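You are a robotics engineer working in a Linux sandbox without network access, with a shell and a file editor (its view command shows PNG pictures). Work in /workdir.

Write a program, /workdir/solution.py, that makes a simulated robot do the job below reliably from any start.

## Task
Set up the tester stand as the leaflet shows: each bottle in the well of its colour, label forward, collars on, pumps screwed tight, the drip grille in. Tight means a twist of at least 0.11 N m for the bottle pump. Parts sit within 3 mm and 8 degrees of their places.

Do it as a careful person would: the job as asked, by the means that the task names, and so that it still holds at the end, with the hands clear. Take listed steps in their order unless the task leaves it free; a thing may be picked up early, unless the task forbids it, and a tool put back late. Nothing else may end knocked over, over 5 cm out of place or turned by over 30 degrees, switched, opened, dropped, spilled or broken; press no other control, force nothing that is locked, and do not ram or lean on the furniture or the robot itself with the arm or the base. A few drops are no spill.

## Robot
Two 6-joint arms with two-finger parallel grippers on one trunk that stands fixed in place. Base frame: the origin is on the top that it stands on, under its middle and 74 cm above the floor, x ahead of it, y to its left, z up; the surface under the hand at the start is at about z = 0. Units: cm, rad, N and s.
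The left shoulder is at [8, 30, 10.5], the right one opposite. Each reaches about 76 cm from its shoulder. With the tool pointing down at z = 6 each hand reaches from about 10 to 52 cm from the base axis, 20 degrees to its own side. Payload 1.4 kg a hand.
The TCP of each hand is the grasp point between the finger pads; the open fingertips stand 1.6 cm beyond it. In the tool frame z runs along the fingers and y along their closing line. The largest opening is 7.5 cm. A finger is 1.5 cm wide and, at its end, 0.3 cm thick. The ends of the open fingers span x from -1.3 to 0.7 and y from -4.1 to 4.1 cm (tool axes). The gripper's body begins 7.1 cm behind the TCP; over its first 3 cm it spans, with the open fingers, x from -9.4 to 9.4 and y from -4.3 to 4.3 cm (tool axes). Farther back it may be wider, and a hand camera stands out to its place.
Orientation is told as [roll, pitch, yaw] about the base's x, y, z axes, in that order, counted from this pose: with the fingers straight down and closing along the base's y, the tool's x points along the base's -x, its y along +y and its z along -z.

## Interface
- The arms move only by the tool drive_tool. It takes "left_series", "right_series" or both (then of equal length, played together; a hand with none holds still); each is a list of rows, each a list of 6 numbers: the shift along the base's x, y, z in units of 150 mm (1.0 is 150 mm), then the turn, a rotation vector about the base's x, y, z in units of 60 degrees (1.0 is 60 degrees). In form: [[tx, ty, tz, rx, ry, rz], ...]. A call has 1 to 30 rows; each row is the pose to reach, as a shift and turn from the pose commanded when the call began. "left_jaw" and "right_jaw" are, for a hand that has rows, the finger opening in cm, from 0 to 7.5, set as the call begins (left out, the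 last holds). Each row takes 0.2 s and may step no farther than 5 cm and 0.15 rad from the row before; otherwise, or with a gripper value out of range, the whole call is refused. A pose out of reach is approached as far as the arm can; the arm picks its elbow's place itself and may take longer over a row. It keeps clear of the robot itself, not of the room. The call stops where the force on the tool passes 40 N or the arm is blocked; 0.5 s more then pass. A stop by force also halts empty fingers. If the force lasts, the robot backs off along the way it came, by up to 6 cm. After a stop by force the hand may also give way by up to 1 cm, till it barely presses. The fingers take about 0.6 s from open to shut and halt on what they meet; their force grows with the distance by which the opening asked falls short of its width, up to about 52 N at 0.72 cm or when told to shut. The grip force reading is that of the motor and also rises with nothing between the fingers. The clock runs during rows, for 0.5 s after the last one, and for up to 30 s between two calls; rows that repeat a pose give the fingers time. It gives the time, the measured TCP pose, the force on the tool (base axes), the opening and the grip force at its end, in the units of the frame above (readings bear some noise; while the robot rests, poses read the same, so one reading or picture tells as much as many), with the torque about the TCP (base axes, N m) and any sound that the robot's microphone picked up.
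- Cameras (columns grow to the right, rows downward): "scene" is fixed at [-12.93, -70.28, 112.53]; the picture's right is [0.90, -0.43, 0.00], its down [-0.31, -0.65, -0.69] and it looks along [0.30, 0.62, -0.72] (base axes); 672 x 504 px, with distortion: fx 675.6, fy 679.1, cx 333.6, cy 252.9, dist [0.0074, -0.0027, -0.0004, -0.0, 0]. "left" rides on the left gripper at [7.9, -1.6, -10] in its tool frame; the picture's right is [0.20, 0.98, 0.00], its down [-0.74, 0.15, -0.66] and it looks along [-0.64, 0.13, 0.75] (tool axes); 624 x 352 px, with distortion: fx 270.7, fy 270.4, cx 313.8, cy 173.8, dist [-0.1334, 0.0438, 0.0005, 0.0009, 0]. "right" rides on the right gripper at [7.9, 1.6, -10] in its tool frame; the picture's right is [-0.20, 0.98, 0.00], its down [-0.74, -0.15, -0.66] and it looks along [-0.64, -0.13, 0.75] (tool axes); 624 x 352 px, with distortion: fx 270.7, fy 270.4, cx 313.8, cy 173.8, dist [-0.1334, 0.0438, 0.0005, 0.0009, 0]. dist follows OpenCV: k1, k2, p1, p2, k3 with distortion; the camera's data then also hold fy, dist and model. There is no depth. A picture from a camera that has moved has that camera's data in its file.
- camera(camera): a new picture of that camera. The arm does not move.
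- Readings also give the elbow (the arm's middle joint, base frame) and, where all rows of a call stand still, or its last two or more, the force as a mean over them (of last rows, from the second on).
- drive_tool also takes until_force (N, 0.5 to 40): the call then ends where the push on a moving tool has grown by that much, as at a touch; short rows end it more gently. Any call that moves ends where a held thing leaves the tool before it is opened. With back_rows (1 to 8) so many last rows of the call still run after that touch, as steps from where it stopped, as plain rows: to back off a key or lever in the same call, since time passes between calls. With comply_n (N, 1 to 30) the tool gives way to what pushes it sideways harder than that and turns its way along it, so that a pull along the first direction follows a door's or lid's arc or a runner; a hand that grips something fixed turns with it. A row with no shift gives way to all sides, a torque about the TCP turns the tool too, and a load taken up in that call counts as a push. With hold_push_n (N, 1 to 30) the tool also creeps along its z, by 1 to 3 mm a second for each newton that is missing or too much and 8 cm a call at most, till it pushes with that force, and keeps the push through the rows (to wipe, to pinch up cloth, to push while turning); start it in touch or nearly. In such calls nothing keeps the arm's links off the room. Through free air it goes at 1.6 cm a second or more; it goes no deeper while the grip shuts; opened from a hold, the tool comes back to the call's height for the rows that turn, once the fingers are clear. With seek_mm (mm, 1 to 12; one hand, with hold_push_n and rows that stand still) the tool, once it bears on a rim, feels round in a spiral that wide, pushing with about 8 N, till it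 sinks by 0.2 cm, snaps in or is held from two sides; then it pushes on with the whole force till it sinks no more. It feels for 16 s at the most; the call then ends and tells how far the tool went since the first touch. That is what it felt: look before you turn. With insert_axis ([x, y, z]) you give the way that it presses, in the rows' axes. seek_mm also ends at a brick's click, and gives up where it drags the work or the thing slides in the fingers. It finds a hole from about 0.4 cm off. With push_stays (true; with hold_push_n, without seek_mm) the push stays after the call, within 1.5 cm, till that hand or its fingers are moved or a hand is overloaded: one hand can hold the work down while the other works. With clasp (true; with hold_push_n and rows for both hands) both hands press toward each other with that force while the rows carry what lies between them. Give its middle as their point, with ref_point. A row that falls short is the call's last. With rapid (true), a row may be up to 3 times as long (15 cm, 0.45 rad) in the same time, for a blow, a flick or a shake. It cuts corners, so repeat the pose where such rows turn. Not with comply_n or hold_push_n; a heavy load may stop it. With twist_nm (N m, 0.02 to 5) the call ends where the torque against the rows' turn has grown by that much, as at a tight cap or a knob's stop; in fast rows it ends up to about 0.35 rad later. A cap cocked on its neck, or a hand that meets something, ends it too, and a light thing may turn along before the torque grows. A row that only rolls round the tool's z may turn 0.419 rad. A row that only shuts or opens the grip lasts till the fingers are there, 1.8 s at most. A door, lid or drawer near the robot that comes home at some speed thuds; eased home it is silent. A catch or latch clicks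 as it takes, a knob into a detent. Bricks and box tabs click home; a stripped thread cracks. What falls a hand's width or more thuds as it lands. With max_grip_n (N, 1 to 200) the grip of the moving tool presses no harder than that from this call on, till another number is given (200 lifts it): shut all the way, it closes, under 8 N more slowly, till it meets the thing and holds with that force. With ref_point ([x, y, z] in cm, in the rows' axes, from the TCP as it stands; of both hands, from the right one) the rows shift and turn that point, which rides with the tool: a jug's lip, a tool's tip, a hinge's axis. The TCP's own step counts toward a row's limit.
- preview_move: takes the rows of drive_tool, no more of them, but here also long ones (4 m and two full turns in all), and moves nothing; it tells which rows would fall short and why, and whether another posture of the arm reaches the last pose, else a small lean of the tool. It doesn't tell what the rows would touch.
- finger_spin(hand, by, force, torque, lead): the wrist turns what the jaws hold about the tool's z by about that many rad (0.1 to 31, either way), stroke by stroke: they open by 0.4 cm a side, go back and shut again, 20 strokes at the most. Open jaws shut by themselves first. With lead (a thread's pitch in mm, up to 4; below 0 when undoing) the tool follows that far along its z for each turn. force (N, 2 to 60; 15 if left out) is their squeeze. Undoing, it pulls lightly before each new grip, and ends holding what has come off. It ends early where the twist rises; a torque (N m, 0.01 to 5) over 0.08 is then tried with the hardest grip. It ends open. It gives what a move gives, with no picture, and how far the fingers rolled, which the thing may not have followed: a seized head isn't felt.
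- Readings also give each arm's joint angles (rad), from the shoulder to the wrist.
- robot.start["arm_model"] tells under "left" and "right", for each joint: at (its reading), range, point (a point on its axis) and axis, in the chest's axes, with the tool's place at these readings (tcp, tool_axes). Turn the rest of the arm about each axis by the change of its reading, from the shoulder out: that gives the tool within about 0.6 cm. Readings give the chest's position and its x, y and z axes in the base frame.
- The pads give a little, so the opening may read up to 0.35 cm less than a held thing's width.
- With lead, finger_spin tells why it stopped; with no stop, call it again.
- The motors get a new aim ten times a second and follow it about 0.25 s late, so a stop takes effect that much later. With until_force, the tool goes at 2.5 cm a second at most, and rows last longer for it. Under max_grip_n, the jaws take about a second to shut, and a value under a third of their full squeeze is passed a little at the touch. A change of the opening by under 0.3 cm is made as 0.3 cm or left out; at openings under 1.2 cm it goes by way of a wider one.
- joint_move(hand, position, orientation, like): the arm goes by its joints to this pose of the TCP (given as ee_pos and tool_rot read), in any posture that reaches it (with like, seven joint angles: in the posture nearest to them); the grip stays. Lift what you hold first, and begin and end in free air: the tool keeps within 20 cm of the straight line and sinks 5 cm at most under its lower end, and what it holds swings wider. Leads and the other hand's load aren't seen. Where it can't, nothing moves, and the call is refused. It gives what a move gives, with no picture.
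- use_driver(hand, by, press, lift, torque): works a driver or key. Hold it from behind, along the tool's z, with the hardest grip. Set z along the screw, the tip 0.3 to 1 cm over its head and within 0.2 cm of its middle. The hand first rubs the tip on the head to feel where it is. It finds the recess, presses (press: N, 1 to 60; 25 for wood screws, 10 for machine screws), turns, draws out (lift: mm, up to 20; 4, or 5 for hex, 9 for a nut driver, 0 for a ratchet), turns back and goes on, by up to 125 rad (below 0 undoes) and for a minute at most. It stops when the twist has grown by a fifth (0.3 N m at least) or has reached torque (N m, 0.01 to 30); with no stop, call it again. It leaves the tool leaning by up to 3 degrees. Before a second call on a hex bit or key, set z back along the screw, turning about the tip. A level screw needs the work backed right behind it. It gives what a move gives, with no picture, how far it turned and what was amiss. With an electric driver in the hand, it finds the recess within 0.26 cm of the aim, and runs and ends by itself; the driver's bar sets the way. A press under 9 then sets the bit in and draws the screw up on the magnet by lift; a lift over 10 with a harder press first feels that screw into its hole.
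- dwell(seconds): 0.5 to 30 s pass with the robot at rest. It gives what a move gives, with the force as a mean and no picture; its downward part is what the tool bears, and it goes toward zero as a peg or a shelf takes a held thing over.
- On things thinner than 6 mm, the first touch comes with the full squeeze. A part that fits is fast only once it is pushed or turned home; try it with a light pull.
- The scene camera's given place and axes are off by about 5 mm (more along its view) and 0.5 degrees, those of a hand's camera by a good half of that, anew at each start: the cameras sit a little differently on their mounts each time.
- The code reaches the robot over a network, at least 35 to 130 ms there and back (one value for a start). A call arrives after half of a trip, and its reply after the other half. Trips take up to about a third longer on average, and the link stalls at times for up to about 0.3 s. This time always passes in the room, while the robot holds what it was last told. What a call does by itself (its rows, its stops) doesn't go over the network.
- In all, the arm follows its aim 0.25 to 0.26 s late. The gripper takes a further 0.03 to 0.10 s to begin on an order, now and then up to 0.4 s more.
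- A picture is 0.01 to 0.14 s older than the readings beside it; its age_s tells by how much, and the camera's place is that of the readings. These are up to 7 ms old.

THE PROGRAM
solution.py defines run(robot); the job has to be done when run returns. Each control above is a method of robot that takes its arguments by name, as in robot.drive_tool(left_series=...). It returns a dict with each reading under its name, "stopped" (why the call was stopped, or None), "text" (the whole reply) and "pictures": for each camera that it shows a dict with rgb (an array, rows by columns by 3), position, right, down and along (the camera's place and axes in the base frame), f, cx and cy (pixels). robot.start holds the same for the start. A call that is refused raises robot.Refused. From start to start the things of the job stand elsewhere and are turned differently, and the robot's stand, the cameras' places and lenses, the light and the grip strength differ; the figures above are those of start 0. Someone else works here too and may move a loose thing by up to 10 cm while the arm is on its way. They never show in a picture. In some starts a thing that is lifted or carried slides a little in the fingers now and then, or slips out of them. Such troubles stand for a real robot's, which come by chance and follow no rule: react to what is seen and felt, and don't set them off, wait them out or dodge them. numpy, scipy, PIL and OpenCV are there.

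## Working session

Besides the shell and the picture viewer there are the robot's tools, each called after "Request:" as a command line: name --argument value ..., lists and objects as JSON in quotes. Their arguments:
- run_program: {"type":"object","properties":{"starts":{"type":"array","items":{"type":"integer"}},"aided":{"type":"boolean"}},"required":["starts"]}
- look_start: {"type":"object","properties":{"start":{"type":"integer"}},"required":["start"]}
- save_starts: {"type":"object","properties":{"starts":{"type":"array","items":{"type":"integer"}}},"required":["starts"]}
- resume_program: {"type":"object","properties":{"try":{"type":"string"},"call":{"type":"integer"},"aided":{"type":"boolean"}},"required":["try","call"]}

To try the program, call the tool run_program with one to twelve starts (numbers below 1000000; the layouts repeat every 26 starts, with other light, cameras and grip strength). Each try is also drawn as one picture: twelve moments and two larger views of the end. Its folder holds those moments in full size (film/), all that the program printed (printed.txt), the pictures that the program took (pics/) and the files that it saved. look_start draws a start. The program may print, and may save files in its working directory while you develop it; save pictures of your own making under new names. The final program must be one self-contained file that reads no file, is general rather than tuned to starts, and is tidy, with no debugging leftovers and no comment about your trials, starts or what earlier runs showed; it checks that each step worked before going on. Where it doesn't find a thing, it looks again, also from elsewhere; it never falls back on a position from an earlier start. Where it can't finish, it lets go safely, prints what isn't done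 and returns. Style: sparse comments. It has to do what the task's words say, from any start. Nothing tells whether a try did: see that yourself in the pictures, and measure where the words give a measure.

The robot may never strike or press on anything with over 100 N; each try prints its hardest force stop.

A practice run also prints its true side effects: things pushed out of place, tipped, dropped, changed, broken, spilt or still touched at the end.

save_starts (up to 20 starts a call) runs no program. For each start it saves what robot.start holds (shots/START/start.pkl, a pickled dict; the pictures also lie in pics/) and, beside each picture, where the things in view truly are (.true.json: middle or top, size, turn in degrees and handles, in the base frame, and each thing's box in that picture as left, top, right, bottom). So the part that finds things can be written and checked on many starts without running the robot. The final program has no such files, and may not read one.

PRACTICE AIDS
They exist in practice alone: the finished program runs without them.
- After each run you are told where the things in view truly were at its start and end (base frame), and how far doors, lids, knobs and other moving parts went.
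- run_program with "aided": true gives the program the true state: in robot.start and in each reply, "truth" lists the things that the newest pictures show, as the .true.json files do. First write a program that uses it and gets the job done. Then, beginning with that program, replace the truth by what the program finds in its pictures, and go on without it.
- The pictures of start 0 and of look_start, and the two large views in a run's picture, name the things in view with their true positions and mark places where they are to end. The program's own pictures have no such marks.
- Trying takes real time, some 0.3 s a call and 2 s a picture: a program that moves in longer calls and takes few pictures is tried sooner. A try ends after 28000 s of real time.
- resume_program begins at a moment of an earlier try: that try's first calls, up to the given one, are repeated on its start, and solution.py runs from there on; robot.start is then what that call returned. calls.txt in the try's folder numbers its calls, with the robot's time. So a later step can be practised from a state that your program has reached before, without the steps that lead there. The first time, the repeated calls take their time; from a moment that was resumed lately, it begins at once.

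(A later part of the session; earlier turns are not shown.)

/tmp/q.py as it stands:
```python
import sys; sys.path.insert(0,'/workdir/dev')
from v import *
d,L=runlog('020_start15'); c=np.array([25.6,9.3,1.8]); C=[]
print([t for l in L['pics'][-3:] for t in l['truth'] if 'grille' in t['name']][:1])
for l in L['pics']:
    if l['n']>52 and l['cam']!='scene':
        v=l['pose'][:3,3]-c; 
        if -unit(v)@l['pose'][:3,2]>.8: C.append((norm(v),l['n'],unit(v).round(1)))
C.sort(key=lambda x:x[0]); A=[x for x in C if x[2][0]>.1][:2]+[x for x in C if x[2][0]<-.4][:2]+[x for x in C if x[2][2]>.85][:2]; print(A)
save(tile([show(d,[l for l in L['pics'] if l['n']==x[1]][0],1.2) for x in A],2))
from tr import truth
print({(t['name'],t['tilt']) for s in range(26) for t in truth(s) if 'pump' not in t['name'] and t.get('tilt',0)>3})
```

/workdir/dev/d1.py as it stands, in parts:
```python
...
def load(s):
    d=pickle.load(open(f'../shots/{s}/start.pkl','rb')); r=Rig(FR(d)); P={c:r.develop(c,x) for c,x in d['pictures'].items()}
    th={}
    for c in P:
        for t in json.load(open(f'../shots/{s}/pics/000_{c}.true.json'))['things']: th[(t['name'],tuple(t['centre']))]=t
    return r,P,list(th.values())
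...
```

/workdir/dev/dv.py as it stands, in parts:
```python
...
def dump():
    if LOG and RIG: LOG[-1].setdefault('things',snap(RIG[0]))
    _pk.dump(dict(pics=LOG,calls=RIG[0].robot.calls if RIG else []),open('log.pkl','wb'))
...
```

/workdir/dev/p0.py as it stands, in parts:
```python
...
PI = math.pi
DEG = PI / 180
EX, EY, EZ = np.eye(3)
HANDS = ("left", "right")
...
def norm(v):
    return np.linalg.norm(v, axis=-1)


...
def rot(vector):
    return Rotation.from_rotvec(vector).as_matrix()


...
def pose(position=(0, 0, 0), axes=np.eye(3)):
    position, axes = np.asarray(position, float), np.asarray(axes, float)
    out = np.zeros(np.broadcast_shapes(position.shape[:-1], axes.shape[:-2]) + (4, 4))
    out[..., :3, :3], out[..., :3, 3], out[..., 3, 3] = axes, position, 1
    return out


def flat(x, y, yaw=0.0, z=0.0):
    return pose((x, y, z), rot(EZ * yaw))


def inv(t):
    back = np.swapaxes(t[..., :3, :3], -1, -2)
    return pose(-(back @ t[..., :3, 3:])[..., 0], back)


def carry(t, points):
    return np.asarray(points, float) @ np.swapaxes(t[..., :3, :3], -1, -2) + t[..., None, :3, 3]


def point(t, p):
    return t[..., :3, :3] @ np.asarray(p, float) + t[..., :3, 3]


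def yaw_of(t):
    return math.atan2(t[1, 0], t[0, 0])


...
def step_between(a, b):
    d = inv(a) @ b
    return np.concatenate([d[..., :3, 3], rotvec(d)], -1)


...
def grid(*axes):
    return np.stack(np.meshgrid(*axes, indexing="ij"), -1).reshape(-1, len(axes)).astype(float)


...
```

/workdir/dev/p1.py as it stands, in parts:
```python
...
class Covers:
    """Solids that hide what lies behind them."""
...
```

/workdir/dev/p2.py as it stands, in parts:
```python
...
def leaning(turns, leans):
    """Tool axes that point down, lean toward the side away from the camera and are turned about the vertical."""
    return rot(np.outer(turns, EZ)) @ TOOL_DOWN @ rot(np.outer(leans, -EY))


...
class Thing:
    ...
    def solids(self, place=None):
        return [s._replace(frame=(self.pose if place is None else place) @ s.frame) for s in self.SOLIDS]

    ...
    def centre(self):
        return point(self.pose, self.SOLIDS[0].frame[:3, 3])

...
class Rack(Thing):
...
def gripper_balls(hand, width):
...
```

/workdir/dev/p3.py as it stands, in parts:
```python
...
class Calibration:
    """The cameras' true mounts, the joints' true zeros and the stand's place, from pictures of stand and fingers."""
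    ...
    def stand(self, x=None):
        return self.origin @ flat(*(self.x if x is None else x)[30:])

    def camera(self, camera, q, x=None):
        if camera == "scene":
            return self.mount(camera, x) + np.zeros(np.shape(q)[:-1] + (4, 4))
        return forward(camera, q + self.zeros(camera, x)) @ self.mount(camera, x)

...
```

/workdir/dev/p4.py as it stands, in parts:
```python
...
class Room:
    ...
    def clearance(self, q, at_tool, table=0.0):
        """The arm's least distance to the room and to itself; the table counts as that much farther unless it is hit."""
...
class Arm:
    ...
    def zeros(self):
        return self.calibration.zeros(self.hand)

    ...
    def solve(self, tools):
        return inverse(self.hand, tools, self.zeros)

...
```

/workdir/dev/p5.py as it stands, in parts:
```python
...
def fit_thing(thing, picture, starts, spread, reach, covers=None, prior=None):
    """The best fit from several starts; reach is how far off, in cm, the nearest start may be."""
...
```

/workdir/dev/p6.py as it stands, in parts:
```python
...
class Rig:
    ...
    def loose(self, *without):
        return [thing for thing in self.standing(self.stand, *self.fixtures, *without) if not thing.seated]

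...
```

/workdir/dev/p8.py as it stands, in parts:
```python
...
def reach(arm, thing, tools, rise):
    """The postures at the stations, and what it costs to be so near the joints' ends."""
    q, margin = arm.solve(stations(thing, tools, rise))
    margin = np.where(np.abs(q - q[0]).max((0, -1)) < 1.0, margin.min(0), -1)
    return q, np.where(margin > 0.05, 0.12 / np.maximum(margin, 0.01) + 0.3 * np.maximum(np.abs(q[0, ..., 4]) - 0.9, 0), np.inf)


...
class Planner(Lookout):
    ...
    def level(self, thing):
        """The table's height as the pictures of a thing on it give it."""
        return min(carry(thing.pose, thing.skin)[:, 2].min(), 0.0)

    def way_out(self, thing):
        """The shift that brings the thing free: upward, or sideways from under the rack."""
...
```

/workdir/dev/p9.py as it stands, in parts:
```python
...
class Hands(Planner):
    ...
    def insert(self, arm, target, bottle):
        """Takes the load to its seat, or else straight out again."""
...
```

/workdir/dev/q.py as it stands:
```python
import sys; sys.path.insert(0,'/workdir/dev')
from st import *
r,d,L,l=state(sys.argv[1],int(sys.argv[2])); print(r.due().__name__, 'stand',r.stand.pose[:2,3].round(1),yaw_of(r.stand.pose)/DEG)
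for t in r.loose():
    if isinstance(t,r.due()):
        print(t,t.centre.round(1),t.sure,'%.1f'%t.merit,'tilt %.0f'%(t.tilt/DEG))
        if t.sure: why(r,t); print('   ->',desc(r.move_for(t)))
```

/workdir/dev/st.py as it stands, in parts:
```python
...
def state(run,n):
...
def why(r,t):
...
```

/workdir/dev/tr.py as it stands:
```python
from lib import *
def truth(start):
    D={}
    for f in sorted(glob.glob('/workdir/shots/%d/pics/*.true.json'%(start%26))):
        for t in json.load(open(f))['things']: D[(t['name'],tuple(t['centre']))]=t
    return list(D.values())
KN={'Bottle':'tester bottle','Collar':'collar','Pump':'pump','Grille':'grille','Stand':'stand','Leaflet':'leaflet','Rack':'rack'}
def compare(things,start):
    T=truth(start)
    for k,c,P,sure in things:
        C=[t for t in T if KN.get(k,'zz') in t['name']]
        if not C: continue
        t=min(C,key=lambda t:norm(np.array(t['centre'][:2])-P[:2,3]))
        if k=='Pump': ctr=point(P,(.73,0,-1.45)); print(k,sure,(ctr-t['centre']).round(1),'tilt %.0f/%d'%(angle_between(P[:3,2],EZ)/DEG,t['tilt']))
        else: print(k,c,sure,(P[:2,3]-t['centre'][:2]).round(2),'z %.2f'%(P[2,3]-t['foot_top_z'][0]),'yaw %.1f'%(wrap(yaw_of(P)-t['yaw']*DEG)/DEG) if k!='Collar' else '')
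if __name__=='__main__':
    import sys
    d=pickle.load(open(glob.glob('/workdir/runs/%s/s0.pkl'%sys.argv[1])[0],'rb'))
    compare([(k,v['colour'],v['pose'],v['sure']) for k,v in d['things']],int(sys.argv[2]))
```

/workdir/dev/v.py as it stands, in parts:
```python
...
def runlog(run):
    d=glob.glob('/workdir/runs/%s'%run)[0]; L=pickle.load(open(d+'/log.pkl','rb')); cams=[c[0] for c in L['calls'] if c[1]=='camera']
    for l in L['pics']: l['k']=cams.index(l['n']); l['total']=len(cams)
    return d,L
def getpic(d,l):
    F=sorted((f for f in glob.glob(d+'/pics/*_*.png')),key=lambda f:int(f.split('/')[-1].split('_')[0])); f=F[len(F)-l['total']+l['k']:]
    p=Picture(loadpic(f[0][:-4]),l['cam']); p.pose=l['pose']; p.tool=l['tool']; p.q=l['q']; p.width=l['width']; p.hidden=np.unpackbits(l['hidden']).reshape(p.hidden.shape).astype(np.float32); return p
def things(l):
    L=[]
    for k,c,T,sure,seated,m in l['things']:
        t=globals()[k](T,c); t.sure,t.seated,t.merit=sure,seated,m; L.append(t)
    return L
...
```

View /tmp/a.png

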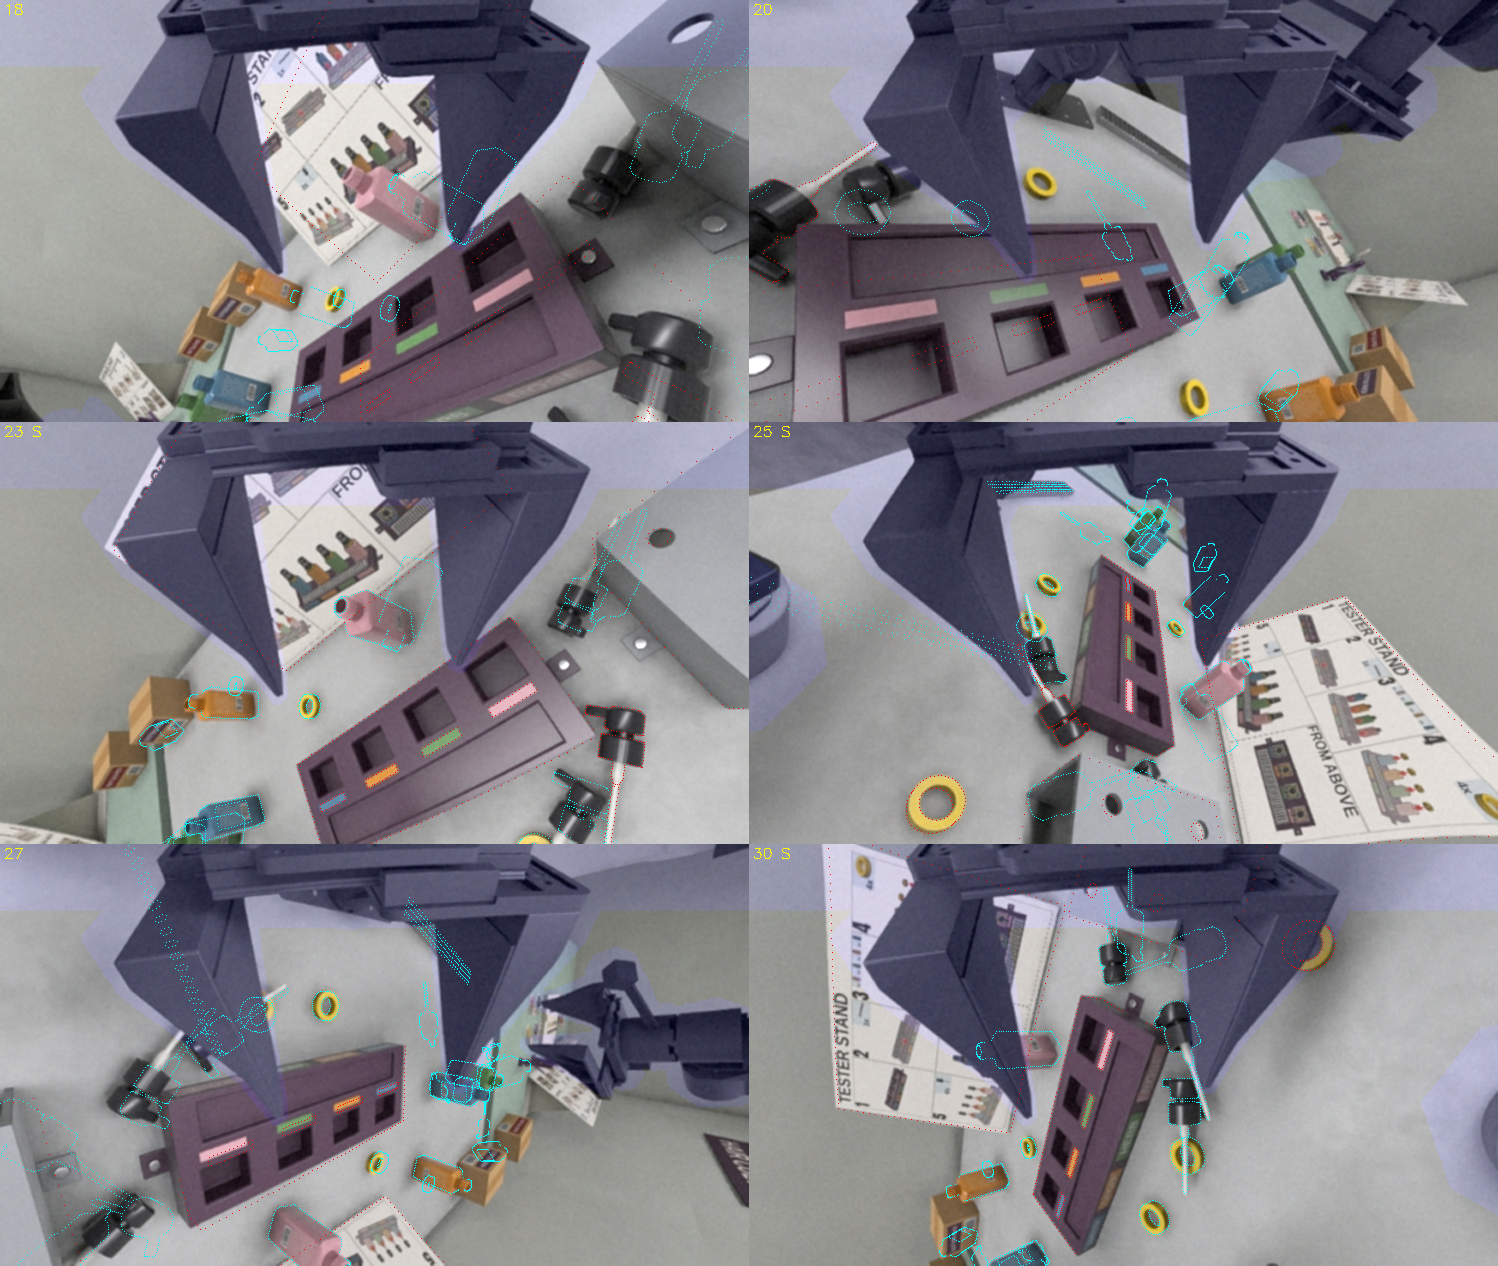

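```bash
cd /workdir/dev; grep -n "def fit_thing" -A22 p5.py; cat > /tmp/c3.py <<'E'
import sys; sys.path.insert(0,'/workdir/dev')
from v import *
for d in sorted(glob.glob('/workdir/runs/%s'%sys.argv[1])):
    d,L=runlog(d.split('/')[-1]); out={}
    for l in L['pics']:
        if l['cam']=='scene' or l['n']<45: continue
        th=things(l); st=th[0]; R=st.pose@Rack.BESIDE_STAND; rack=Rack(R)
        eye=inv(l['pose']); c=point(eye,point(R,(0,0,7.9)))
        if c[2]<5 or abs(c[0]/c[2])>.9 or abs(c[1]/c[2])>.5 or norm(c)>32 or l['pose'][2,3]<14: continue
        key=l['cam'][0]+('S' if l['stand'] else '-')
        if len(out.get(key,[]))>5: continue
        p=getpic(d,l); cov=Covers([s for t in th if t.sure and not isinstance(t,Rack) for s in t.solids()])
        f=fit_thing(rack,p,[R@flat(x,y) for x,y in grid([-1.5,0,1.5],[-1.5,0,1.5])],(1.5,1.5,.5,.01,.01,.03),1.5,cov,R)
        if f.quality>.55 and f.support>30: e=step_between(R,f.pose); out.setdefault(key,[]).append(np.r_[e[:3],e[5]/DEG])
    print(d[-11:],'  '.join('%s n%d %s±%s'%(k,len(v),np.median(v,0).round(1),np.std(v,0)[:2].round(1)) for k,v in sorted(out.items())),flush=True)
E
(python /tmp/c3.py '022_start[23]*' > /tmp/o1 & python /tmp/c3.py '022_start[45]*' > /tmp/o2; wait; cat /tmp/o1 /tmp/o2)
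```

```text
9:def fit_thing(thing, picture, starts, spread, reach, covers=None, prior=None):
10-    """The best fit from several starts; reach is how far off, in cm, the nearest start may be."""
11-    def fit(start, pixels):
12-        return Fit(thing.draw, start, [picture], spread, pixels, start if prior is None else prior, covers)
13-
14-    def merit(fit):
15-        return fit.support * math.sqrt(fit.quality) * thing.odds(fit.pose) - 0.5 * fit.strain ** 2
16-
17-    first = float(np.clip(round(reach * picture.scale(starts[0][:3, 3])), 2, min(24, thing.FINEST)))
18-    rough = [r for r in (first, round(first / 2), round(first / 4)) if r > 3] + [min(first, 3)]
19-    best = max((fit(start, rough) for start in starts), key=merit)
20-    if prior is None and best.quality > 0.25:
21-        best = max([best] + [fit(other, rough[-3:]) for other in thing.variants(best.pose)], key=merit)
22-    best = fit(best.pose, (2, 2))
23-    if isinstance(thing, Grille):
24-        shift = count_slots(picture, best.pose, covers) or 0
25-        best.pose = best.pose @ pose(shift * (prior is None or abs(shift) < 3) * EX)
26-    return best
27-
28-
29-def blobs(picture, paint, free, z, areas):
30-    """Patches of a paint whose size would be within areas (square cm) at the height z: their middle pixels."""
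31-    mask = ((picture.mask(paint) > 0.5) & free).astype(np.uint8)
022_start29 r- n2 [ 0.2 -0.1  0.1 -0.1]±[0.1 0. ]
022_start31 l- n2 [0.2 0.1 0.8 0.4]±[0.  0.1]
022_start34 
022_start38 
022_start41 rS n1 [ 0.3 -0.6  0.2 -0.3]±[0. 0.]
022_start42 
022_start46 r- n6 [ 0.4 -0.2  0.6  0.4]±[0. 0.]
022_start47 r- n1 [ 0.  -0.1  0.4 -0.1]±[0. 0.]  rS n1 [-0.1  0.   0.4 -0.3]±[0. 0.]
022_start48 
022_start49 r- n2 [ 0.  -0.1  0.5  0.3]±[0.1 0. ]  rS n4 [ 0.3 -0.3  0.1 -0.1]±[0.1 0.1]
022_start50 
022_start51 lS n1 [ 0.6 -0.2  0.3  0. ]±[0. 0.]  r- n3 [-0.1 -0.6  0.8 -0.1]±[0.1 0.1]
```

```bash
cd /workdir/dev; cat > /tmp/c4.py <<'E'
import sys; sys.path.insert(0,'/workdir/dev')
from v import *
R=[]
for d in sorted(glob.glob('/workdir/runs/02[02]_*')):
    d,L=runlog(d.split('/')[-1]); D=pickle.load(open(d+'/s0.pkl','rb')); obs=[]; prev=[]
    for l in L['pics']:
        th=things(l)
        if l['cam']!='scene' and l['truth']:
            for t in th:
                if t.sure and not t.seated and isinstance(t,(Collar,Bottle,Pump)) and not l['grip'] and norm(t.centre-l['pose'][:3,3])<27 and all(np.abs(t.pose-p.pose).max()>.03 for p in prev):
                    nm={Collar:'collar',Pump:'pump'}.get(type(t),t.colour)
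                    T=[x for x in l['truth'] if nm in x['name']]
                    if not T: continue
                    if isinstance(t,Pump):
                        if abs(t.pose[2,2])>.15: continue
                        sk=np.array([(-1.52,0,-7.1),(2.95,0,4.25)]).mean(0); c=point(t.pose,sk)
                    else: c=point(t.pose,(0,0,.5 if isinstance(t,Collar) else 5.7))
                    x=min(T,key=lambda x:norm(np.array(x['centre'])-c))
                    if norm(np.array(x['centre'])-c)<3.5 and not l['stand']: obs.append((l['cam'],l['q'],point(inv(l['pose']),c),np.array(x['centre'],float),type(t).__name__,l['n']))
        prev=th
    bt={}
    for p in L['pics']:
        for t in p['truth'] or []: bt[t['name']]=t
    st=[(point(inv(th[0].pose),t.centre)[:2],np.array(bt[t.colour+' tester bottle']['centre'][:2])) for t in th if isinstance(t,Bottle) and t.seated]
    R.append((d[-11:],D['cal'],obs,st))
pickle.dump(R,open('/tmp/cal.pkl','wb'))
E
python /tmp/c4.py; cat > /tmp/c5.py <<'E'
import sys; sys.path.insert(0,'/workdir/dev')
from v import *
R=pickle.load(open('/tmp/cal.pkl','rb'))
def ev(Z,verbose=False):
    out=[]
    for name,cal,obs,st in R:
        if len(st)<3: continue
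        c=Calibration({}); c.__dict__.update(pickle.loads(pickle.dumps(cal)))
        for k in (6,18): c.anchors[1][k:k+6,k:k+6]=np.diag(np.array(Z)**-2.)
        c.solve(); c.solve()
        a,b=map(np.array,zip(*st)); da,db=a-a.mean(0),b-b.mean(0); yaw=math.atan2((da[:,0]*db[:,1]-da[:,1]*db[:,0]).sum(),(da*db).sum())
        T=flat(0,0,yaw); T[:2,3]=b.mean(0)-T[:2,:2]@a.mean(0); M=T@inv(c.stand())
        for h in HANDS:
            E=np.array([point(M@c.camera(cam,q),p)-t for cam,q,p,t,k,n in obs if cam==h and n>30])
            if len(E)>2:
                out.append(np.r_[np.median(norm(E[:,:2])),np.median(np.abs(E[:,2]))])
                if verbose: print(name,h,len(E),np.median(E,0).round(2),out[-1].round(2),(c.zeros(h)/DEG).round(1),(np.sqrt(np.diag(c.covariance))[c.PARTS[h]+6:][:6]/DEG).round(1))
    out=np.array(out); print(Z,'mean',out.mean(0).round(3),'max',out.max(0).round(2))
ev(Calibration.ZEROS,True)
for Z in ([.015,.015,.025,.07,.035,.07],[.025,.015,.015,.06,.035,.07],[.015,.01,.01,.06,.035,.07],[.03,.03,.04,.07,.07,.1],[.008,.008,.008,.06,.04,.07]): ev(Z)
E
python /tmp/c5.py
```

```text
/020_start0 left 34 [-0.15 -0.03  0.07] [0.22 0.1 ] [ 1.6 -0.6  1.1  1.3 -1.2  0.7] [0.3 0.2 0.2 0.2 0.2 0.3]
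020_start10 left 41 [-0.05 -0.05 -0.09] [0.37 0.15] [ 1.3  0.2  0.4  1.9 -0.9  1.9] [0.2 0.2 0.2 0.2 0.2 0.3]
020_start10 right 18 [ 0.03 -0.21 -0.28] [0.28 0.3 ] [ 0.7  0.9 -0.5  0.1  0.6 -2.2] [0.2 0.2 0.3 0.2 0.2 0.3]
020_start12 left 23 [-0.43 -0.5   0.53] [0.64 0.54] [-0.8  1.3 -0.9 -2.2 -1.6 -1. ] [0.2 0.3 0.4 0.3 0.2 0.3]
020_start12 right 26 [-0.08  0.17  0.32] [0.39 0.32] [-1.1 -0.2  0.1 -0.1 -1.6 -5.2] [0.3 0.2 0.2 0.2 0.2 0.3]
020_start13 left 6 [-0.09 -0.18 -0.35] [0.26 0.35] [-0.9  0.7  0.  -1.1 -1.5 -1.1] [0.1 0.2 0.3 0.2 0.2 0.2]
020_start13 right 28 [-0.08  0.02 -0.01] [0.18 0.13] [-1.1 -0.4  0.7  1.6 -1.  -1.6] [0.2 0.1 0.2 0.1 0.1 0.2]
020_start16 left 15 [0.11 0.24 0.01] [0.44 0.05] [-0.2  0.   0.3  0.4  2.7 -1.9] [0.2 0.2 0.2 0.2 0.1 0.2]
020_start17 right 49 [-0.03 -0.04  0.09] [0.29 0.12] [-0.1 -0.2  0.4  0.5 -0.2 -5. ] [0.3 0.2 0.2 0.2 0.2 0.3]
020_start18 left 28 [-0.05  0.14  0.18] [0.46 0.24] [-0.6 -0.6  0.6 -0.2  1.1 -1.3] [0.2 0.3 0.2 0.2 0.2 0.3]
020_start18 right 9 [-0.09 -0.17 -0.2 ] [0.36 0.27] [ 0.2  0.8 -0.7  2.3 -2.1  0.8] [0.1 0.3 0.4 0.2 0.2 0.3]
020_start19 left 15 [ 0.02  0.31 -0.26] [0.39 0.27] [-3.1  0.8 -1.2 -2.9  1.8  3.2] [0.1 0.2 0.3 0.3 0.2 0.3]
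020_start19 right 25 [-0.17  0.08  0.15] [0.41 0.18] [-2.4  0.5  0.   2.7 -0.5  1. ] [0.2 0.2 0.2 0.2 0.2 0.3]
/020_start3 left 22 [-0.06  0.12 -0.14] [0.26 0.21] [-0.9  0.4 -0.2 -0.4  0.   1.3] [0.1 0.2 0.2 0.1 0.1 0.2]
/020_start3 right 33 [ 0.04 -0.11 -0.15] [0.32 0.2 ] [-1.3  0.6  0.   1.8 -0.4  0.2] [0.1 0.2 0.3 0.2 0.1 0.3]
/020_start5 left 23 [0.   0.13 0.03] [0.43 0.16] [-1.5 -0.  -0.  -2.   0.8  2.4] [0.2 0.2 0.3 0.2 0.2 0.3]
/020_start5 right 7 [-0.03  0.28  0.03] [0.4  0.23] [-0.9  0.7 -0.2  1.6 -1.1 -0.3] [0.2 0.2 0.3 0.2 0.2 0.3]
/020_start8 left 16 [-0.37 -0.23  0.13] [0.55 0.23] [ 0.5  0.4  0.6  1.5  2.3 -0.5] [0.2 0.2 0.3 0.3 0.2 0.3]
/020_start8 right 12 [0.1  0.41 0.47] [0.49 0.47] [ 0.5 -0.2 -0.  -1.2  0.8 -1.4] [0.2 0.3 0.3 0.2 0.2 0.3]
022_start29 left 19 [-0.1   0.25 -0.15] [0.34 0.2 ] [-1.2  0.6 -0.1 -0.7  0.3  1.2] [0.2 0.2 0.2 0.2 0.2 0.3]
022_start29 right 50 [-0.07  0.02 -0.23] [0.22 0.28] [-0.9 -0.6  1.6  0.8 -1.   1.2] [0.2 0.3 0.3 0.2 0.2 0.3]
022_start31 left 40 [ 0.02 -0.14  0.03] [0.38 0.16] [-1.8  0.1 -0.3 -1.9  1.2  2. ] [0.2 0.2 0.2 0.2 0.2 0.3]
022_start31 right 11 [ 0.17 -0.17 -0.3 ] [0.36 0.3 ] [-0.8  0.9 -0.4  1.7 -1.1 -0.3] [0.2 0.2 0.3 0.2 0.2 0.3]
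022_start34 left 11 [-0.05  0.06 -0.11] [0.33 0.18] [ 0.8  0.9 -0.1  2.   2.4 -0.8] [0.2 0.2 0.3 0.2 0.2 0.3]
022_start34 right 23 [0.14 0.34 0.07] [0.47 0.31] [ 0.8  0.2 -0.6 -0.9  0.4 -1.4] [0.2 0.3 0.3 0.2 0.2 0.3]
022_start38 left 10 [-0.15 -0.58  0.68] [0.63 0.68] [-0.7  1.  -1.1 -1.8 -1.5 -1.7] [0.2 0.2 0.4 0.3 0.2 0.3]
022_start38 right 26 [ 0.08 -0.04  0.27] [0.36 0.27] [-0.9 -0.  -0.3  0.2 -1.5 -5.6] [0.2 0.2 0.2 0.2 0.2 0.3]
022_start41 left 7 [-0.08  0.44 -0.33] [0.49 0.33] [ 1.2  0.8 -0.3 -0.2 -0.3  6.3] [0.2 0.3 0.4 0.3 0.2 0.3]
022_start41 right 34 [-0.2   0.02 -0.1 ] [0.44 0.14] [ 0.9  0.9 -1.2 -1.9 -0.  -0. ] [0.2 0.2 0.2 0.2 0.2 0.3]
022_start42 left 63 [0.09 0.13 0.04] [0.28 0.14] [-0.1 -0.3  0.7  0.1  3.  -1.9] [0.2 0.2 0.2 0.2 0.1 0.2]
022_start46 left 30 [-0.16 -0.05  0.05] [0.39 0.09] [-0.8 -0.1  0.4 -1.2  1.2 -3. ] [0.2 0.2 0.2 0.2 0.2 0.3]
022_start46 right 5 [-0.18 -0.06 -0.04] [0.52 0.28] [-0.5  0.6 -0.1  0.6 -1.6 -0.7] [0.1 0.2 0.3 0.2 0.1 0.2]
022_start47 left 10 [ 0.    0.36 -0.28] [0.36 0.28] [ 0.9  0.1  0.5  0.1 -0.8 -2. ] [0.1 0.3 0.4 0.3 0.2 0.3]
022_start47 right 17 [0.14 0.29 0.04] [0.33 0.07] [ 1.3  0.2 -0.4 -1.1 -2.2  1. ] [0.2 0.2 0.2 0.2 0.1 0.3]
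022_start48 left 7 [ 0.19  0.09 -0.09] [0.36 0.12] [-1.4 -0.1 -0.3 -4.8  0.9 -4.5] [0.1 0.2 0.3 0.2 0.1 0.2]
022_start48 right 58 [0.2  0.11 0.03] [0.44 0.13] [-1.3 -0.  -0.  -2.2 -0.5 -3.9] [0.2 0.2 0.2 0.2 0.2 0.3]
022_start49 left 28 [ 0.04 -0.02 -0.22] [0.24 0.27] [-0.5  0.1  0.2  0.6 -1.8 -0.9] [0.2 0.3 0.3 0.2 0.2 0.3]
022_start49 right 16 [-0.05 -0.11 -0.1 ] [0.18 0.31] [-0.8  0.4  0.6  2.6 -1.3 -0.9] [0.2 0.3 0.3 0.2 0.2 0.3]
022_start50 left 36 [-0.14  0.02  0.12] [0.23 0.13] [-0.  -0.3  0.7  0.8 -0.7 -0.3] [0.2 0.3 0.2 0.2 0.2 0.3]
022_start50 right 13 [-0.34 -0.21 -0.1 ] [0.48 0.27] [ 0.4  0.8 -0.3  2.5 -2.4 -3.4] [0.2 0.2 0.3 0.2 0.2 0.3]
022_start51 left 42 [-0.   -0.04  0.25] [0.19 0.25] [-2.9 -1.   0.8 -0.6  2.1 -0.2] [0.3 0.3 0.3 0.2 0.2 0.3]
022_start51 right 3 [-0.43 -0.06  0.69] [0.43 0.69] [-3.2  1.3  0.5  7.5  1.5 -5.9] [0.2 0.3 0.4 0.3 0.2 0.3]
[0.015, 0.015, 0.025, 0.035, 0.035, 0.07] mean [0.371 0.248] max [0.64 0.69]
[0.015, 0.015, 0.025, 0.07, 0.035, 0.07] mean [0.371 0.249] max [0.64 0.74]
[0.025, 0.015, 0.015, 0.06, 0.035, 0.07] mean [0.368 0.246] max [0.65 0.7 ]
[0.015, 0.01, 0.01, 0.06, 0.035, 0.07] mean [0.365 0.246] max [0.64 0.72]
[0.03, 0.03, 0.04, 0.07, 0.07, 0.1] mean [0.374 0.247] max [0.67 0.7 ]
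[0.008, 0.008, 0.008, 0.06, 0.04, 0.07] mean [0.37 0.25] max [0.6  0.82]
```

```bash
cd /workdir/dev; sed -n 120,200p ../runs/022_start51/out.txt | cut -c1-200 | grep -v "^no pump"; python q.py 022_start51 536; python q.py 022_start51 643;  python q.py 022_start51 684
```

```text
#441   sink -0.7 True (0.14 0.05 -0.10|0.0 0.1 1.2) [-2.0, -1.9, 8.0]
#445 PICK pump left cost 5.7 lean 82 open 5.4 FINAL [18. 54.  2.] t 758
#453   held w 2.98 q 0.72 (-0.07 -0.05 0.02|-0.4 0.5 0.0)
#453 PUT pump left cost 0.3 lean 82 open 5.4 FINAL t 770
#457   hover (-0.00 -0.00 -0.05|0.1 0.5 -0.0)  err (-0.00 0.00 0.00|0.0 -0.0 -0.0)
#460   sink 4.8 True (0.08 0.07 4.82|0.9 -0.6 -0.1) [0.1, -0.9, 1.5]
#471   hover (0.06 -0.02 -0.08|0.1 -0.2 0.0)  err (0.04 0.00 0.09|0.0 -0.0 -0.0)
#472   sink -0.2 True (0.03 0.10 0.08|-0.7 0.6 0.5) [-1.3, 0.9, 4.1]
#475   SEAT pump True (0.07 -0.22 0.09|-3.5 -0.2 3.5)
#483   turn l -713 0.15 False wound 144 seen 24 TRUE [36.8, 10.1, 9.8] yaw 25.0 tilt 0
#489   turn l -569 0.15 False wound 229 seen -62 TRUE [35.9, 10.3, 9.7] yaw -59.0 tilt 0
#496   turn l -484 0.15 False wound 377 seen 150 TRUE [36.8, 11.3, 9.6] yaw 151.0 tilt 0
#504   turn l -335 0.15 False wound 538 seen -10 TRUE [36.4, 10.0, 9.5] yaw -8.0 tilt 0
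#510   turn l -175 0.15 False wound 593 seen -65 TRUE [35.9, 10.3, 9.4] yaw -59.0 tilt 0
#518   turn l -120 0.15 False wound 712 seen 176 TRUE [36.5, 11.5, 9.3] yaw -178.0 tilt 0
#525   turn l -52 0.25 True wound 723 seen 165 TRUE [36.7, 11.4, 9.3] yaw 166.0 tilt 0
#535   turn l -52 0.25 True wound 724 seen 164 TRUE [36.7, 11.4, 9.3] yaw 166.0 tilt 0
#536 TROUBLE no pump can be taken 
#536 PICK pump left cost 13.8 lean 73 open 4.1 FINAL [25. 15.  2.] t 910
#546   held w 3.00 q 0.68 (-0.07 -0.01 0.11|0.1 -2.1 0.1)
#546 PUT pump left cost 0.4 lean 75 open 5.4 FINAL t 935
#550   hover (-0.16 -0.09 -0.14|0.5 -0.0 -0.0)  err (-0.00 0.00 0.00|-0.0 -0.0 -0.0)
#553   sink 4.8 True (-0.04 0.09 4.80|0.2 -0.0 -0.1) [-0.6, 0.4, 0.9]
#558   hover (-0.00 -0.07 -0.04|-0.1 0.0 -0.0)  err (-0.01 -0.06 -0.01|-0.0 -0.0 -0.0)
#559   sink -0.2 True (-0.11 -0.03 -0.00|-0.1 0.2 0.1) [-2.1, -1.1, 2.6]
#562   SEAT pump True (0.06 -0.18 0.08|-1.7 -0.4 -1.3)
#574   turn l -713 0.15 False wound 185 seen 7 TRUE [36.6, 34.6, 9.8] yaw 9.0 tilt 0
#582   turn l -528 0.15 False wound 372 seen 179 TRUE [36.5, 36.0, 9.6] yaw -180.0 tilt 0
#591   turn l -341 0.15 False wound 562 seen -11 TRUE [36.4, 34.6, 9.5] yaw -8.0 tilt 0
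#599   turn l -151 0.15 False wound 711 seen -160 TRUE [36.2, 36.0, 9.3] yaw -157.0 tilt 0
#606   turn l -52 0.25 True wound 726 seen -174 TRUE [36.4, 36.0, 9.3] yaw -172.0 tilt 0
#612   turn l -52 0.25 True wound 726 seen -175 TRUE [36.4, 36.0, 9.3] yaw -173.0 tilt 0
#613   doubt pump [37. -1.  2.]
#627 TROUBLE no pump can be taken 
#627 TROUBLE no pump can be taken 
#627 TROUBLE no pump can be taken 
#627   doubt pump [37. -1.  1.]
the right arm was stopped: stopped in row 8 (right hand): the arm was blocked; the commanded pose is now the measured one
#635 TROUBLE the right arm was stopped: stopped in row 8 (right hand): the arm was blocked; the commanded pose is now the m 
#643 TROUBLE no pump can be taken 
#643 TROUBLE no pump can be taken 
#643   doubt pump [37. -1.  1.]
#664   SEAT pump None (0.00 0.00 0.00|0.0 0.0 0.0)
#666   SEAT pump None (0.00 0.00 0.00|0.0 0.0 0.0)
#668   SEAT pump None (0.00 0.00 0.00|0.0 0.0 0.0)
#668   doubt pump [36. 26. 11.]
#668 TROUBLE no pump can be taken 
#678 TROUBLE no pump can be taken 
#678 TROUBLE no pump can be taken 
#678   doubt pump [37. -1.  1.]
#684 TROUBLE no pump can be taken 
#684 TROUBLE no pump can be taken 
#684 TROUBLE no pump can be taken 
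#684   doubt pump [39. -1.  3.]
#696 TROUBLE no pump can be taken 
#696 TROUBLE no pump can be taken 
#696 TROUBLE no pump can be taken 
#696   doubt pump [37. -1.  2.]
#714   SEAT pump None (0.00 0.00 0.00|0.0 0.0 0.0)
#716   SEAT pump None (0.00 0.00 0.00|0.0 0.0 0.0)
#718   SEAT pump None (0.00 0.00 0.00|0.0 0.0 0.0)
#718   doubt pump [36. 26. 11.]
#718 TROUBLE no pump can be taken 
#722 TROUBLE no pump can be taken 
Pump stand [33.5 22.1] -92.57254073509428
pump [37.2 -0.4  1.3] True 5.5 tilt 96
pump at [22.3  4.7  1.3] axis [-0.88 -0.47 -0.11] spout [ 0.29 -0.69  0.66] 42 grips
  left 26 reachable; 0 free
    lean -64 open 4.1 [-0.24 -0.34  0.72] [(np.float64(-0.1), 'pump'), (np.float64(0.42), 'pink bottle')]
    lean -64 open 5.4 [-0.59 -0.34  0.39] [(np.float64(-0.42), 'rack'), (np.float64(0.28), 'pink bottle')]
    lean -78 open 4.1 [-0.98 -0.7  -0.51] [(np.float64(-0.82), 'rack'), (np.float64(-0.42), 'collar')]
  right 14 reachable; 0 free
    lean -90 open 5.4 [-2.59 -1.06 -2.04] [(np.float64(-2.15), 'pump'), (np.float64(-2.11), 'rack')]
    lean -90 open 4.1 [-2.59 -1.06 -2.04] [(np.float64(-2.15), 'pump'), (np.float64(-2.11), 'rack')]
    lean -78 open 4.1 [-2.6  -0.16 -0.91] [(np.float64(-2.45), 'rack'), (np.float64(-0.76), 'pump')]
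   -> None
pump [24.6 13.8  1.7] True 7.3 tilt 92
pump at [ 8.7 -8.5  1.7] axis [ 0.97 -0.26 -0.04] spout [ 0.25  0.95 -0.19] 80 grips
  left 62 reachable; 0 free
    lean 55 open 4.1 [-0.17  2.16  1.37] [(np.float64(-0.17), 'stand'), (np.float64(0.87), 'grille')]
    lean 78 open 4.1 [-0.19  2.07  1.08] [(np.float64(-0.19), 'stand'), (np.float64(0.75), 'grille')]
    lean 64 open 4.1 [-0.2   2.77  1.38] [(np.float64(-0.2), 'stand'), (np.float64(0.9), 'grille')]
  right 20 reachable; 0 free
    lean -64 open 4.1 [-0.19  2.75  1.37] [(np.float64(-0.19), 'stand'), (np.float64(0.92), 'grille')]
    lean -78 open 4.1 [-0.21  3.02  1.44] [(np.float64(-0.21), 'stand'), (np.float64(0.85), 'grille')]
    lean -64 open 4.1 [-0.21  2.19  1.11] [(np.float64(-0.21), 'stand'), (np.float64(0.8), 'grille')]
   -> None
Pump stand [33.6 22. ] -92.63891068136822
pump [36.9 -0.4  0.6] False 0.6 tilt 93
Pump stand [33.5 22. ] -92.66237026481282
pump [38.3  0.2  2.8] False 0.6 tilt 92
```

```bash
cd /workdir/dev; cat > /tmp/g.py <<'E'
import sys; sys.path.insert(0,'/workdir/dev')
from st import *
r,d,L,l=state(sys.argv[1],int(sys.argv[2])); print('stand',r.stand.pose[:2,3],yaw_of(r.stand.pose)/DEG)
rng=np.random.default_rng(0)
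for t in r.loose():
    if not isinstance(t,Pump) or norm(t.centre[:2]-eval(sys.argv[3]))>5: continue
    t.failures=1; why(r,t)
    N=60000
    for name,z,w,op in (('tube',(-6.6,-2.5),.44,2.2),('cap',(.5,1.3),3.04,4.1),('head',(2.8,3.5),2.7,3.9),('tip',(-7,4),0,0.3)):
        s=rng.uniform(*z,N); P=carry(t.pose,np.outer(s,EZ)); yaw=rng.uniform(-PI,PI,N); lean=rng.uniform(-1.0,1.5,N); roll=rng.uniform(-.6,.6,N)
        axes=leaning(yaw,lean)@rot(np.outer(roll,EX))
        T=pose(P-axes@(0.05,0,1.1 if name in('tube','tip') else .72),axes)
        skew=np.abs(axes[:,:,1]@t.pose[:3,2]); k=np.flatnonzero((skew<(.6 if name!='tip' else 1.1)))
        for a in r.arms.values():
            q,c=reach(a,t,T[k],r.way_out(t)) if name!='tip' else (lambda q,m:(np.array([q]*3),np.where(m>.02,0,np.inf)))(*a.solve(T[k]))
            ok=np.flatnonzero(np.isfinite(c))[:4000]
            if not len(ok): print(name,a.hand,'none'); continue
            room=r.room(a,t,alone=True); room.ground=r.level(t)
            G=np.array([room.clearance(q[s_,ok],gripper_balls(a.hand,op),.75) for s_ in range(3)]).T.min(1)
            print(name,a.hand,len(ok),'free',(G>.1).sum())
            for j in np.argsort(-G)[:4]: i=k[ok[j]]; print('     gap %.2f s %.1f yaw %.0f lean %.0f roll %.0f skew %.0f'%(G[j],s[i],yaw[i]/DEG,lean[i]/DEG,roll[i]/DEG,np.arcsin(skew[i])/DEG))
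E
python /tmp/g.py 022_start51 612 "(37,-1)"; ls ../runs | grep start13; python - <<'E'
import sys; sys.path.insert(0,'/workdir/dev')
from v import *
d,L=runlog('020_start13'); print([l['n'] for l in L['pics']][-30:])
for l in L['pics'][::6]:
    print(l['n'],[(t.centre.round(),t.sure) for t in things(l) if isinstance(t,Pump) and norm(t.centre[:2]-(75,-49))<8])
E
```

```text
stand [33.55  21.993] -92.59309372110086
pump at [22.2  4.4  1.5] axis [-0.89 -0.43 -0.1 ] spout [ 0.26 -0.7   0.66] 140 grips
  left 33 reachable; 0 free
    lean -64 open 4.1 [-0.17 -0.26  0.67] [(np.float64(-0.02), 'pump'), (np.float64(0.52), 'pink bottle')]
    lean -64 open 5.4 [-0.4  -0.26  0.61] [(np.float64(-0.23), 'rack'), (np.float64(0.2), 'pink bottle')]
    lean -78 open 4.1 [-1.06 -0.68 -0.74] [(np.float64(-0.69), 'rack'), (np.float64(-0.65), 'pump')]
  right 74 reachable; 0 free
    lean -55 open 2.2 [-0.71  0.36 -0.71] [(np.float64(-0.71), 'rack'), (np.float64(4.0), 'blue bottle')]
    lean -75 open 2.2 [-0.71  0.5  -0.71] [(np.float64(-0.71), 'rack'), (np.float64(3.12), 'leaflet')]
    lean -55 open 2.2 [-0.73  1.07 -0.73] [(np.float64(-0.73), 'rack'), (np.float64(4.0), 'blue bottle')]
tube left 4000 free 0
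     gap -0.36 s -6.3 yaw -90 lean 38 roll 17 skew 32
     gap -0.38 s -6.1 yaw -87 lean 46 roll 21 skew 33
     gap -0.42 s -2.6 yaw 89 lean -26 roll -21 skew 30
     gap -0.48 s -5.9 yaw -83 lean 49 roll 24 skew 31
tube right 4000 free 3
     gap 0.29 s -6.6 yaw -13 lean -29 roll -24 skew 35
     gap 0.16 s -6.5 yaw -12 lean -35 roll -30 skew 30
     gap 0.14 s -6.6 yaw -34 lean -13 roll 2 skew 34
     gap 0.10 s -6.3 yaw -23 lean -18 roll -14 skew 36
cap left 4000 free 4
     gap 0.58 s 1.0 yaw -97 lean 33 roll 16 skew 36
     gap 0.25 s 0.8 yaw -93 lean 36 roll 23 skew 35
     gap 0.22 s 1.3 yaw -96 lean 26 roll 18 skew 33
     gap 0.14 s 1.1 yaw -96 lean 34 roll 14 skew 35
cap right 4000 free 10
     gap 0.48 s 0.8 yaw 91 lean 13 roll -16 skew 16
     gap 0.44 s 1.3 yaw 93 lean 12 roll -14 skew 15
     gap 0.41 s 0.8 yaw 91 lean 13 roll -14 skew 17
     gap 0.40 s 1.0 yaw 88 lean 13 roll -13 skew 20
head left 4000 free 15
     gap 0.36 s 3.5 yaw -31 lean -2 roll 14 skew 37
     gap 0.27 s 3.0 yaw -32 lean 4 roll 11 skew 34
     gap 0.20 s 3.3 yaw -70 lean 20 roll -1 skew 3
     gap 0.20 s 3.3 yaw -37 lean 45 roll -11 skew 36
head right 4000 free 10
     gap 0.25 s 3.4 yaw 113 lean 29 roll -12 skew 7
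     gap 0.21 s 3.4 yaw 148 lean 4 roll 8 skew 33
     gap 0.21 s 2.9 yaw 110 lean 27 roll -12 skew 3
     gap 0.17 s 3.0 yaw -32 lean 19 roll -1 skew 34
tip left 4000 free 175
     gap 1.74 s 0.6 yaw 2 lean -15 roll 14 skew 71
     gap 1.70 s 1.5 yaw 22 lean -16 roll -0 skew 84
     gap 1.62 s 1.7 yaw -16 lean -15 roll 14 skew 54
     gap 1.62 s 1.8 yaw -9 lean -15 roll 13 skew 61
tip right 4000 free 149
     gap 1.49 s 3.4 yaw 54 lean -1 roll -28 skew 46
     gap 1.37 s 2.3 yaw 4 lean 3 roll 2 skew 70
     gap 1.32 s 1.2 yaw 20 lean -9 roll -1 skew 82
     gap 1.30 s 1.3 yaw 168 lean 11 roll -4 skew 55
019_start13
020_start13
[720, 724, 726, 728, 733, 735, 740, 742, 748, 750, 755, 757, 764, 766, 771, 773, 778, 780, 785, 788, 790, 792, 794, 796, 798, 800, 802, 804, 806, 808]
3 []
15 []
27 []
40 []
52 [(array([ 71., -42.,   3.]), False)]
66 [(array([ 71., -42.,   3.]), False), (array([ 72., -51.,   1.]), False)]
78 [(array([ 71., -42.,   3.]), False), (array([ 74., -51.,   1.]), True), (array([ 68., -52.,   2.]), np.False_)]
92 [(array([ 71., -42.,   3.]), False), (array([ 74., -51.,   1.]), True), (array([ 68., -52.,   2.]), np.False_)]
111 [(array([ 71., -42.,   3.]), False), (array([ 74., -51.,   1.]), True), (array([ 68., -52.,   2.]), np.False_)]
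123 [(array([ 71., -42.,   3.]), False), (array([ 74., -51.,   1.]), True), (array([ 68., -52.,   2.]), np.False_)]
137 [(array([ 71., -42.,   3.]), False), (array([ 74., -51.,   1.]), True), (array([ 68., -52.,   2.]), np.False_)]
150 [(array([ 71., -42.,   3.]), False), (array([ 74., -51.,   1.]), True), (array([ 68., -52.,   2.]), np.False_)]
162 [(array([ 71., -42.,   3.]), False), (array([ 68., -52.,   2.]), np.False_), (array([ 71., -51.,   2.]), True)]
174 [(array([ 71., -51.,   2.]), True)]
195 [(array([ 71., -51.,   2.]), True)]
216 [(array([ 72., -51.,   2.]), True)]
235 [(array([ 72., -51.,   2.]), True)]
257 [(array([ 72., -51.,   2.]), True)]
272 [(array([ 72., -51.,   2.]), True)]
293 [(array([ 72., -51.,   2.]), True)]
316 [(array([ 72., -51.,   2.]), True)]
336 [(array([ 72., -51.,   2.]), True)]
359 [(array([ 72., -51.,   2.]), True)]
384 [(array([ 72., -51.,   2.]), True)]
405 [(array([ 72., -51.,   2.]), True)]
422 [(array([ 72., -51.,   2.]), True)]
445 [(array([ 72., -51.,   2.]), True)]
465 [(array([ 72., -51.,   2.]), True)]
488 [(array([ 72., -51.,   2.]), True)]
509 [(array([ 72., -51.,   2.]), True)]
530 [(array([ 72., -51.,   2.]), True)]
550 [(array([ 72., -51.,   2.]), True)]
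573 [(array([ 72., -51.,   2.]), True)]
593 [(array([ 72., -51.,   2.]), True)]
616 [(array([ 72., -51.,   2.]), True)]
638 [(array([ 72., -51.,   2.]), True)]
658 [(array([ 72., -51.,   2.]), True)]
682 [(array([ 72., -51.,   2.]), True)]
701 [(array([ 72., -51.,   2.]), True)]
724 [(array([ 72., -51.,   2.]), True)]
742 [(array([ 72., -51.,   2.]), True)]
766 [(array([ 72., -51.,   2.]), True)]
788 [(array([ 72., -51.,   1.]), False)]
800 [(array([ 72., -52.,   1.]), False)]
```

```bash
cd /workdir/dev; python /tmp/g.py 020_start13 750 "(72,-51)"; python v.py 020_start13 1.6 3 78 150 162
```

```text
stand [ 42.496 -17.555] -46.18741714486121
pump at [44.4 -2.2  1.6] axis [-0.65 -0.75 -0.07] spout [ 0.74 -0.62 -0.24] 182 grips
  left 0 reachable; 0 free
  right 0 reachable; 0 free
tube left none
tube right 1077 free 0
     gap -3.01 s -3.3 yaw 35 lean 59 roll 30 skew 6
     gap -3.09 s -2.9 yaw 40 lean 59 roll 32 skew 10
     gap -3.10 s -2.7 yaw 13 lean 62 roll 18 skew 5
     gap -3.10 s -3.6 yaw 29 lean 60 roll 29 skew 2
cap left none
cap right 2448 free 0
     gap -1.38 s 1.1 yaw -28 lean 54 roll -32 skew 5
     gap -1.46 s 0.8 yaw -26 lean 55 roll -28 skew 6
     gap -1.67 s 1.2 yaw -29 lean 53 roll -29 skew 8
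     gap -1.77 s 1.2 yaw -20 lean 55 roll -22 skew 5
head left none
head right 2993 free 0
     gap -1.39 s 3.4 yaw -31 lean 45 roll -22 skew 19
     gap -1.43 s 3.3 yaw -120 lean -36 roll -31 skew 36
     gap -1.50 s 3.3 yaw -117 lean -34 roll -33 skew 37
     gap -1.50 s 3.4 yaw -122 lean -37 roll -30 skew 35
tip left none
tip right 2741 free 0
     gap -1.07 s 3.3 yaw -113 lean -39 roll -33 skew 39
     gap -1.44 s 0.7 yaw -27 lean 53 roll -28 skew 8
     gap -1.52 s 3.9 yaw 43 lean 53 roll 21 skew 23
     gap -1.59 s 2.2 yaw -14 lean 49 roll -8 skew 11
```

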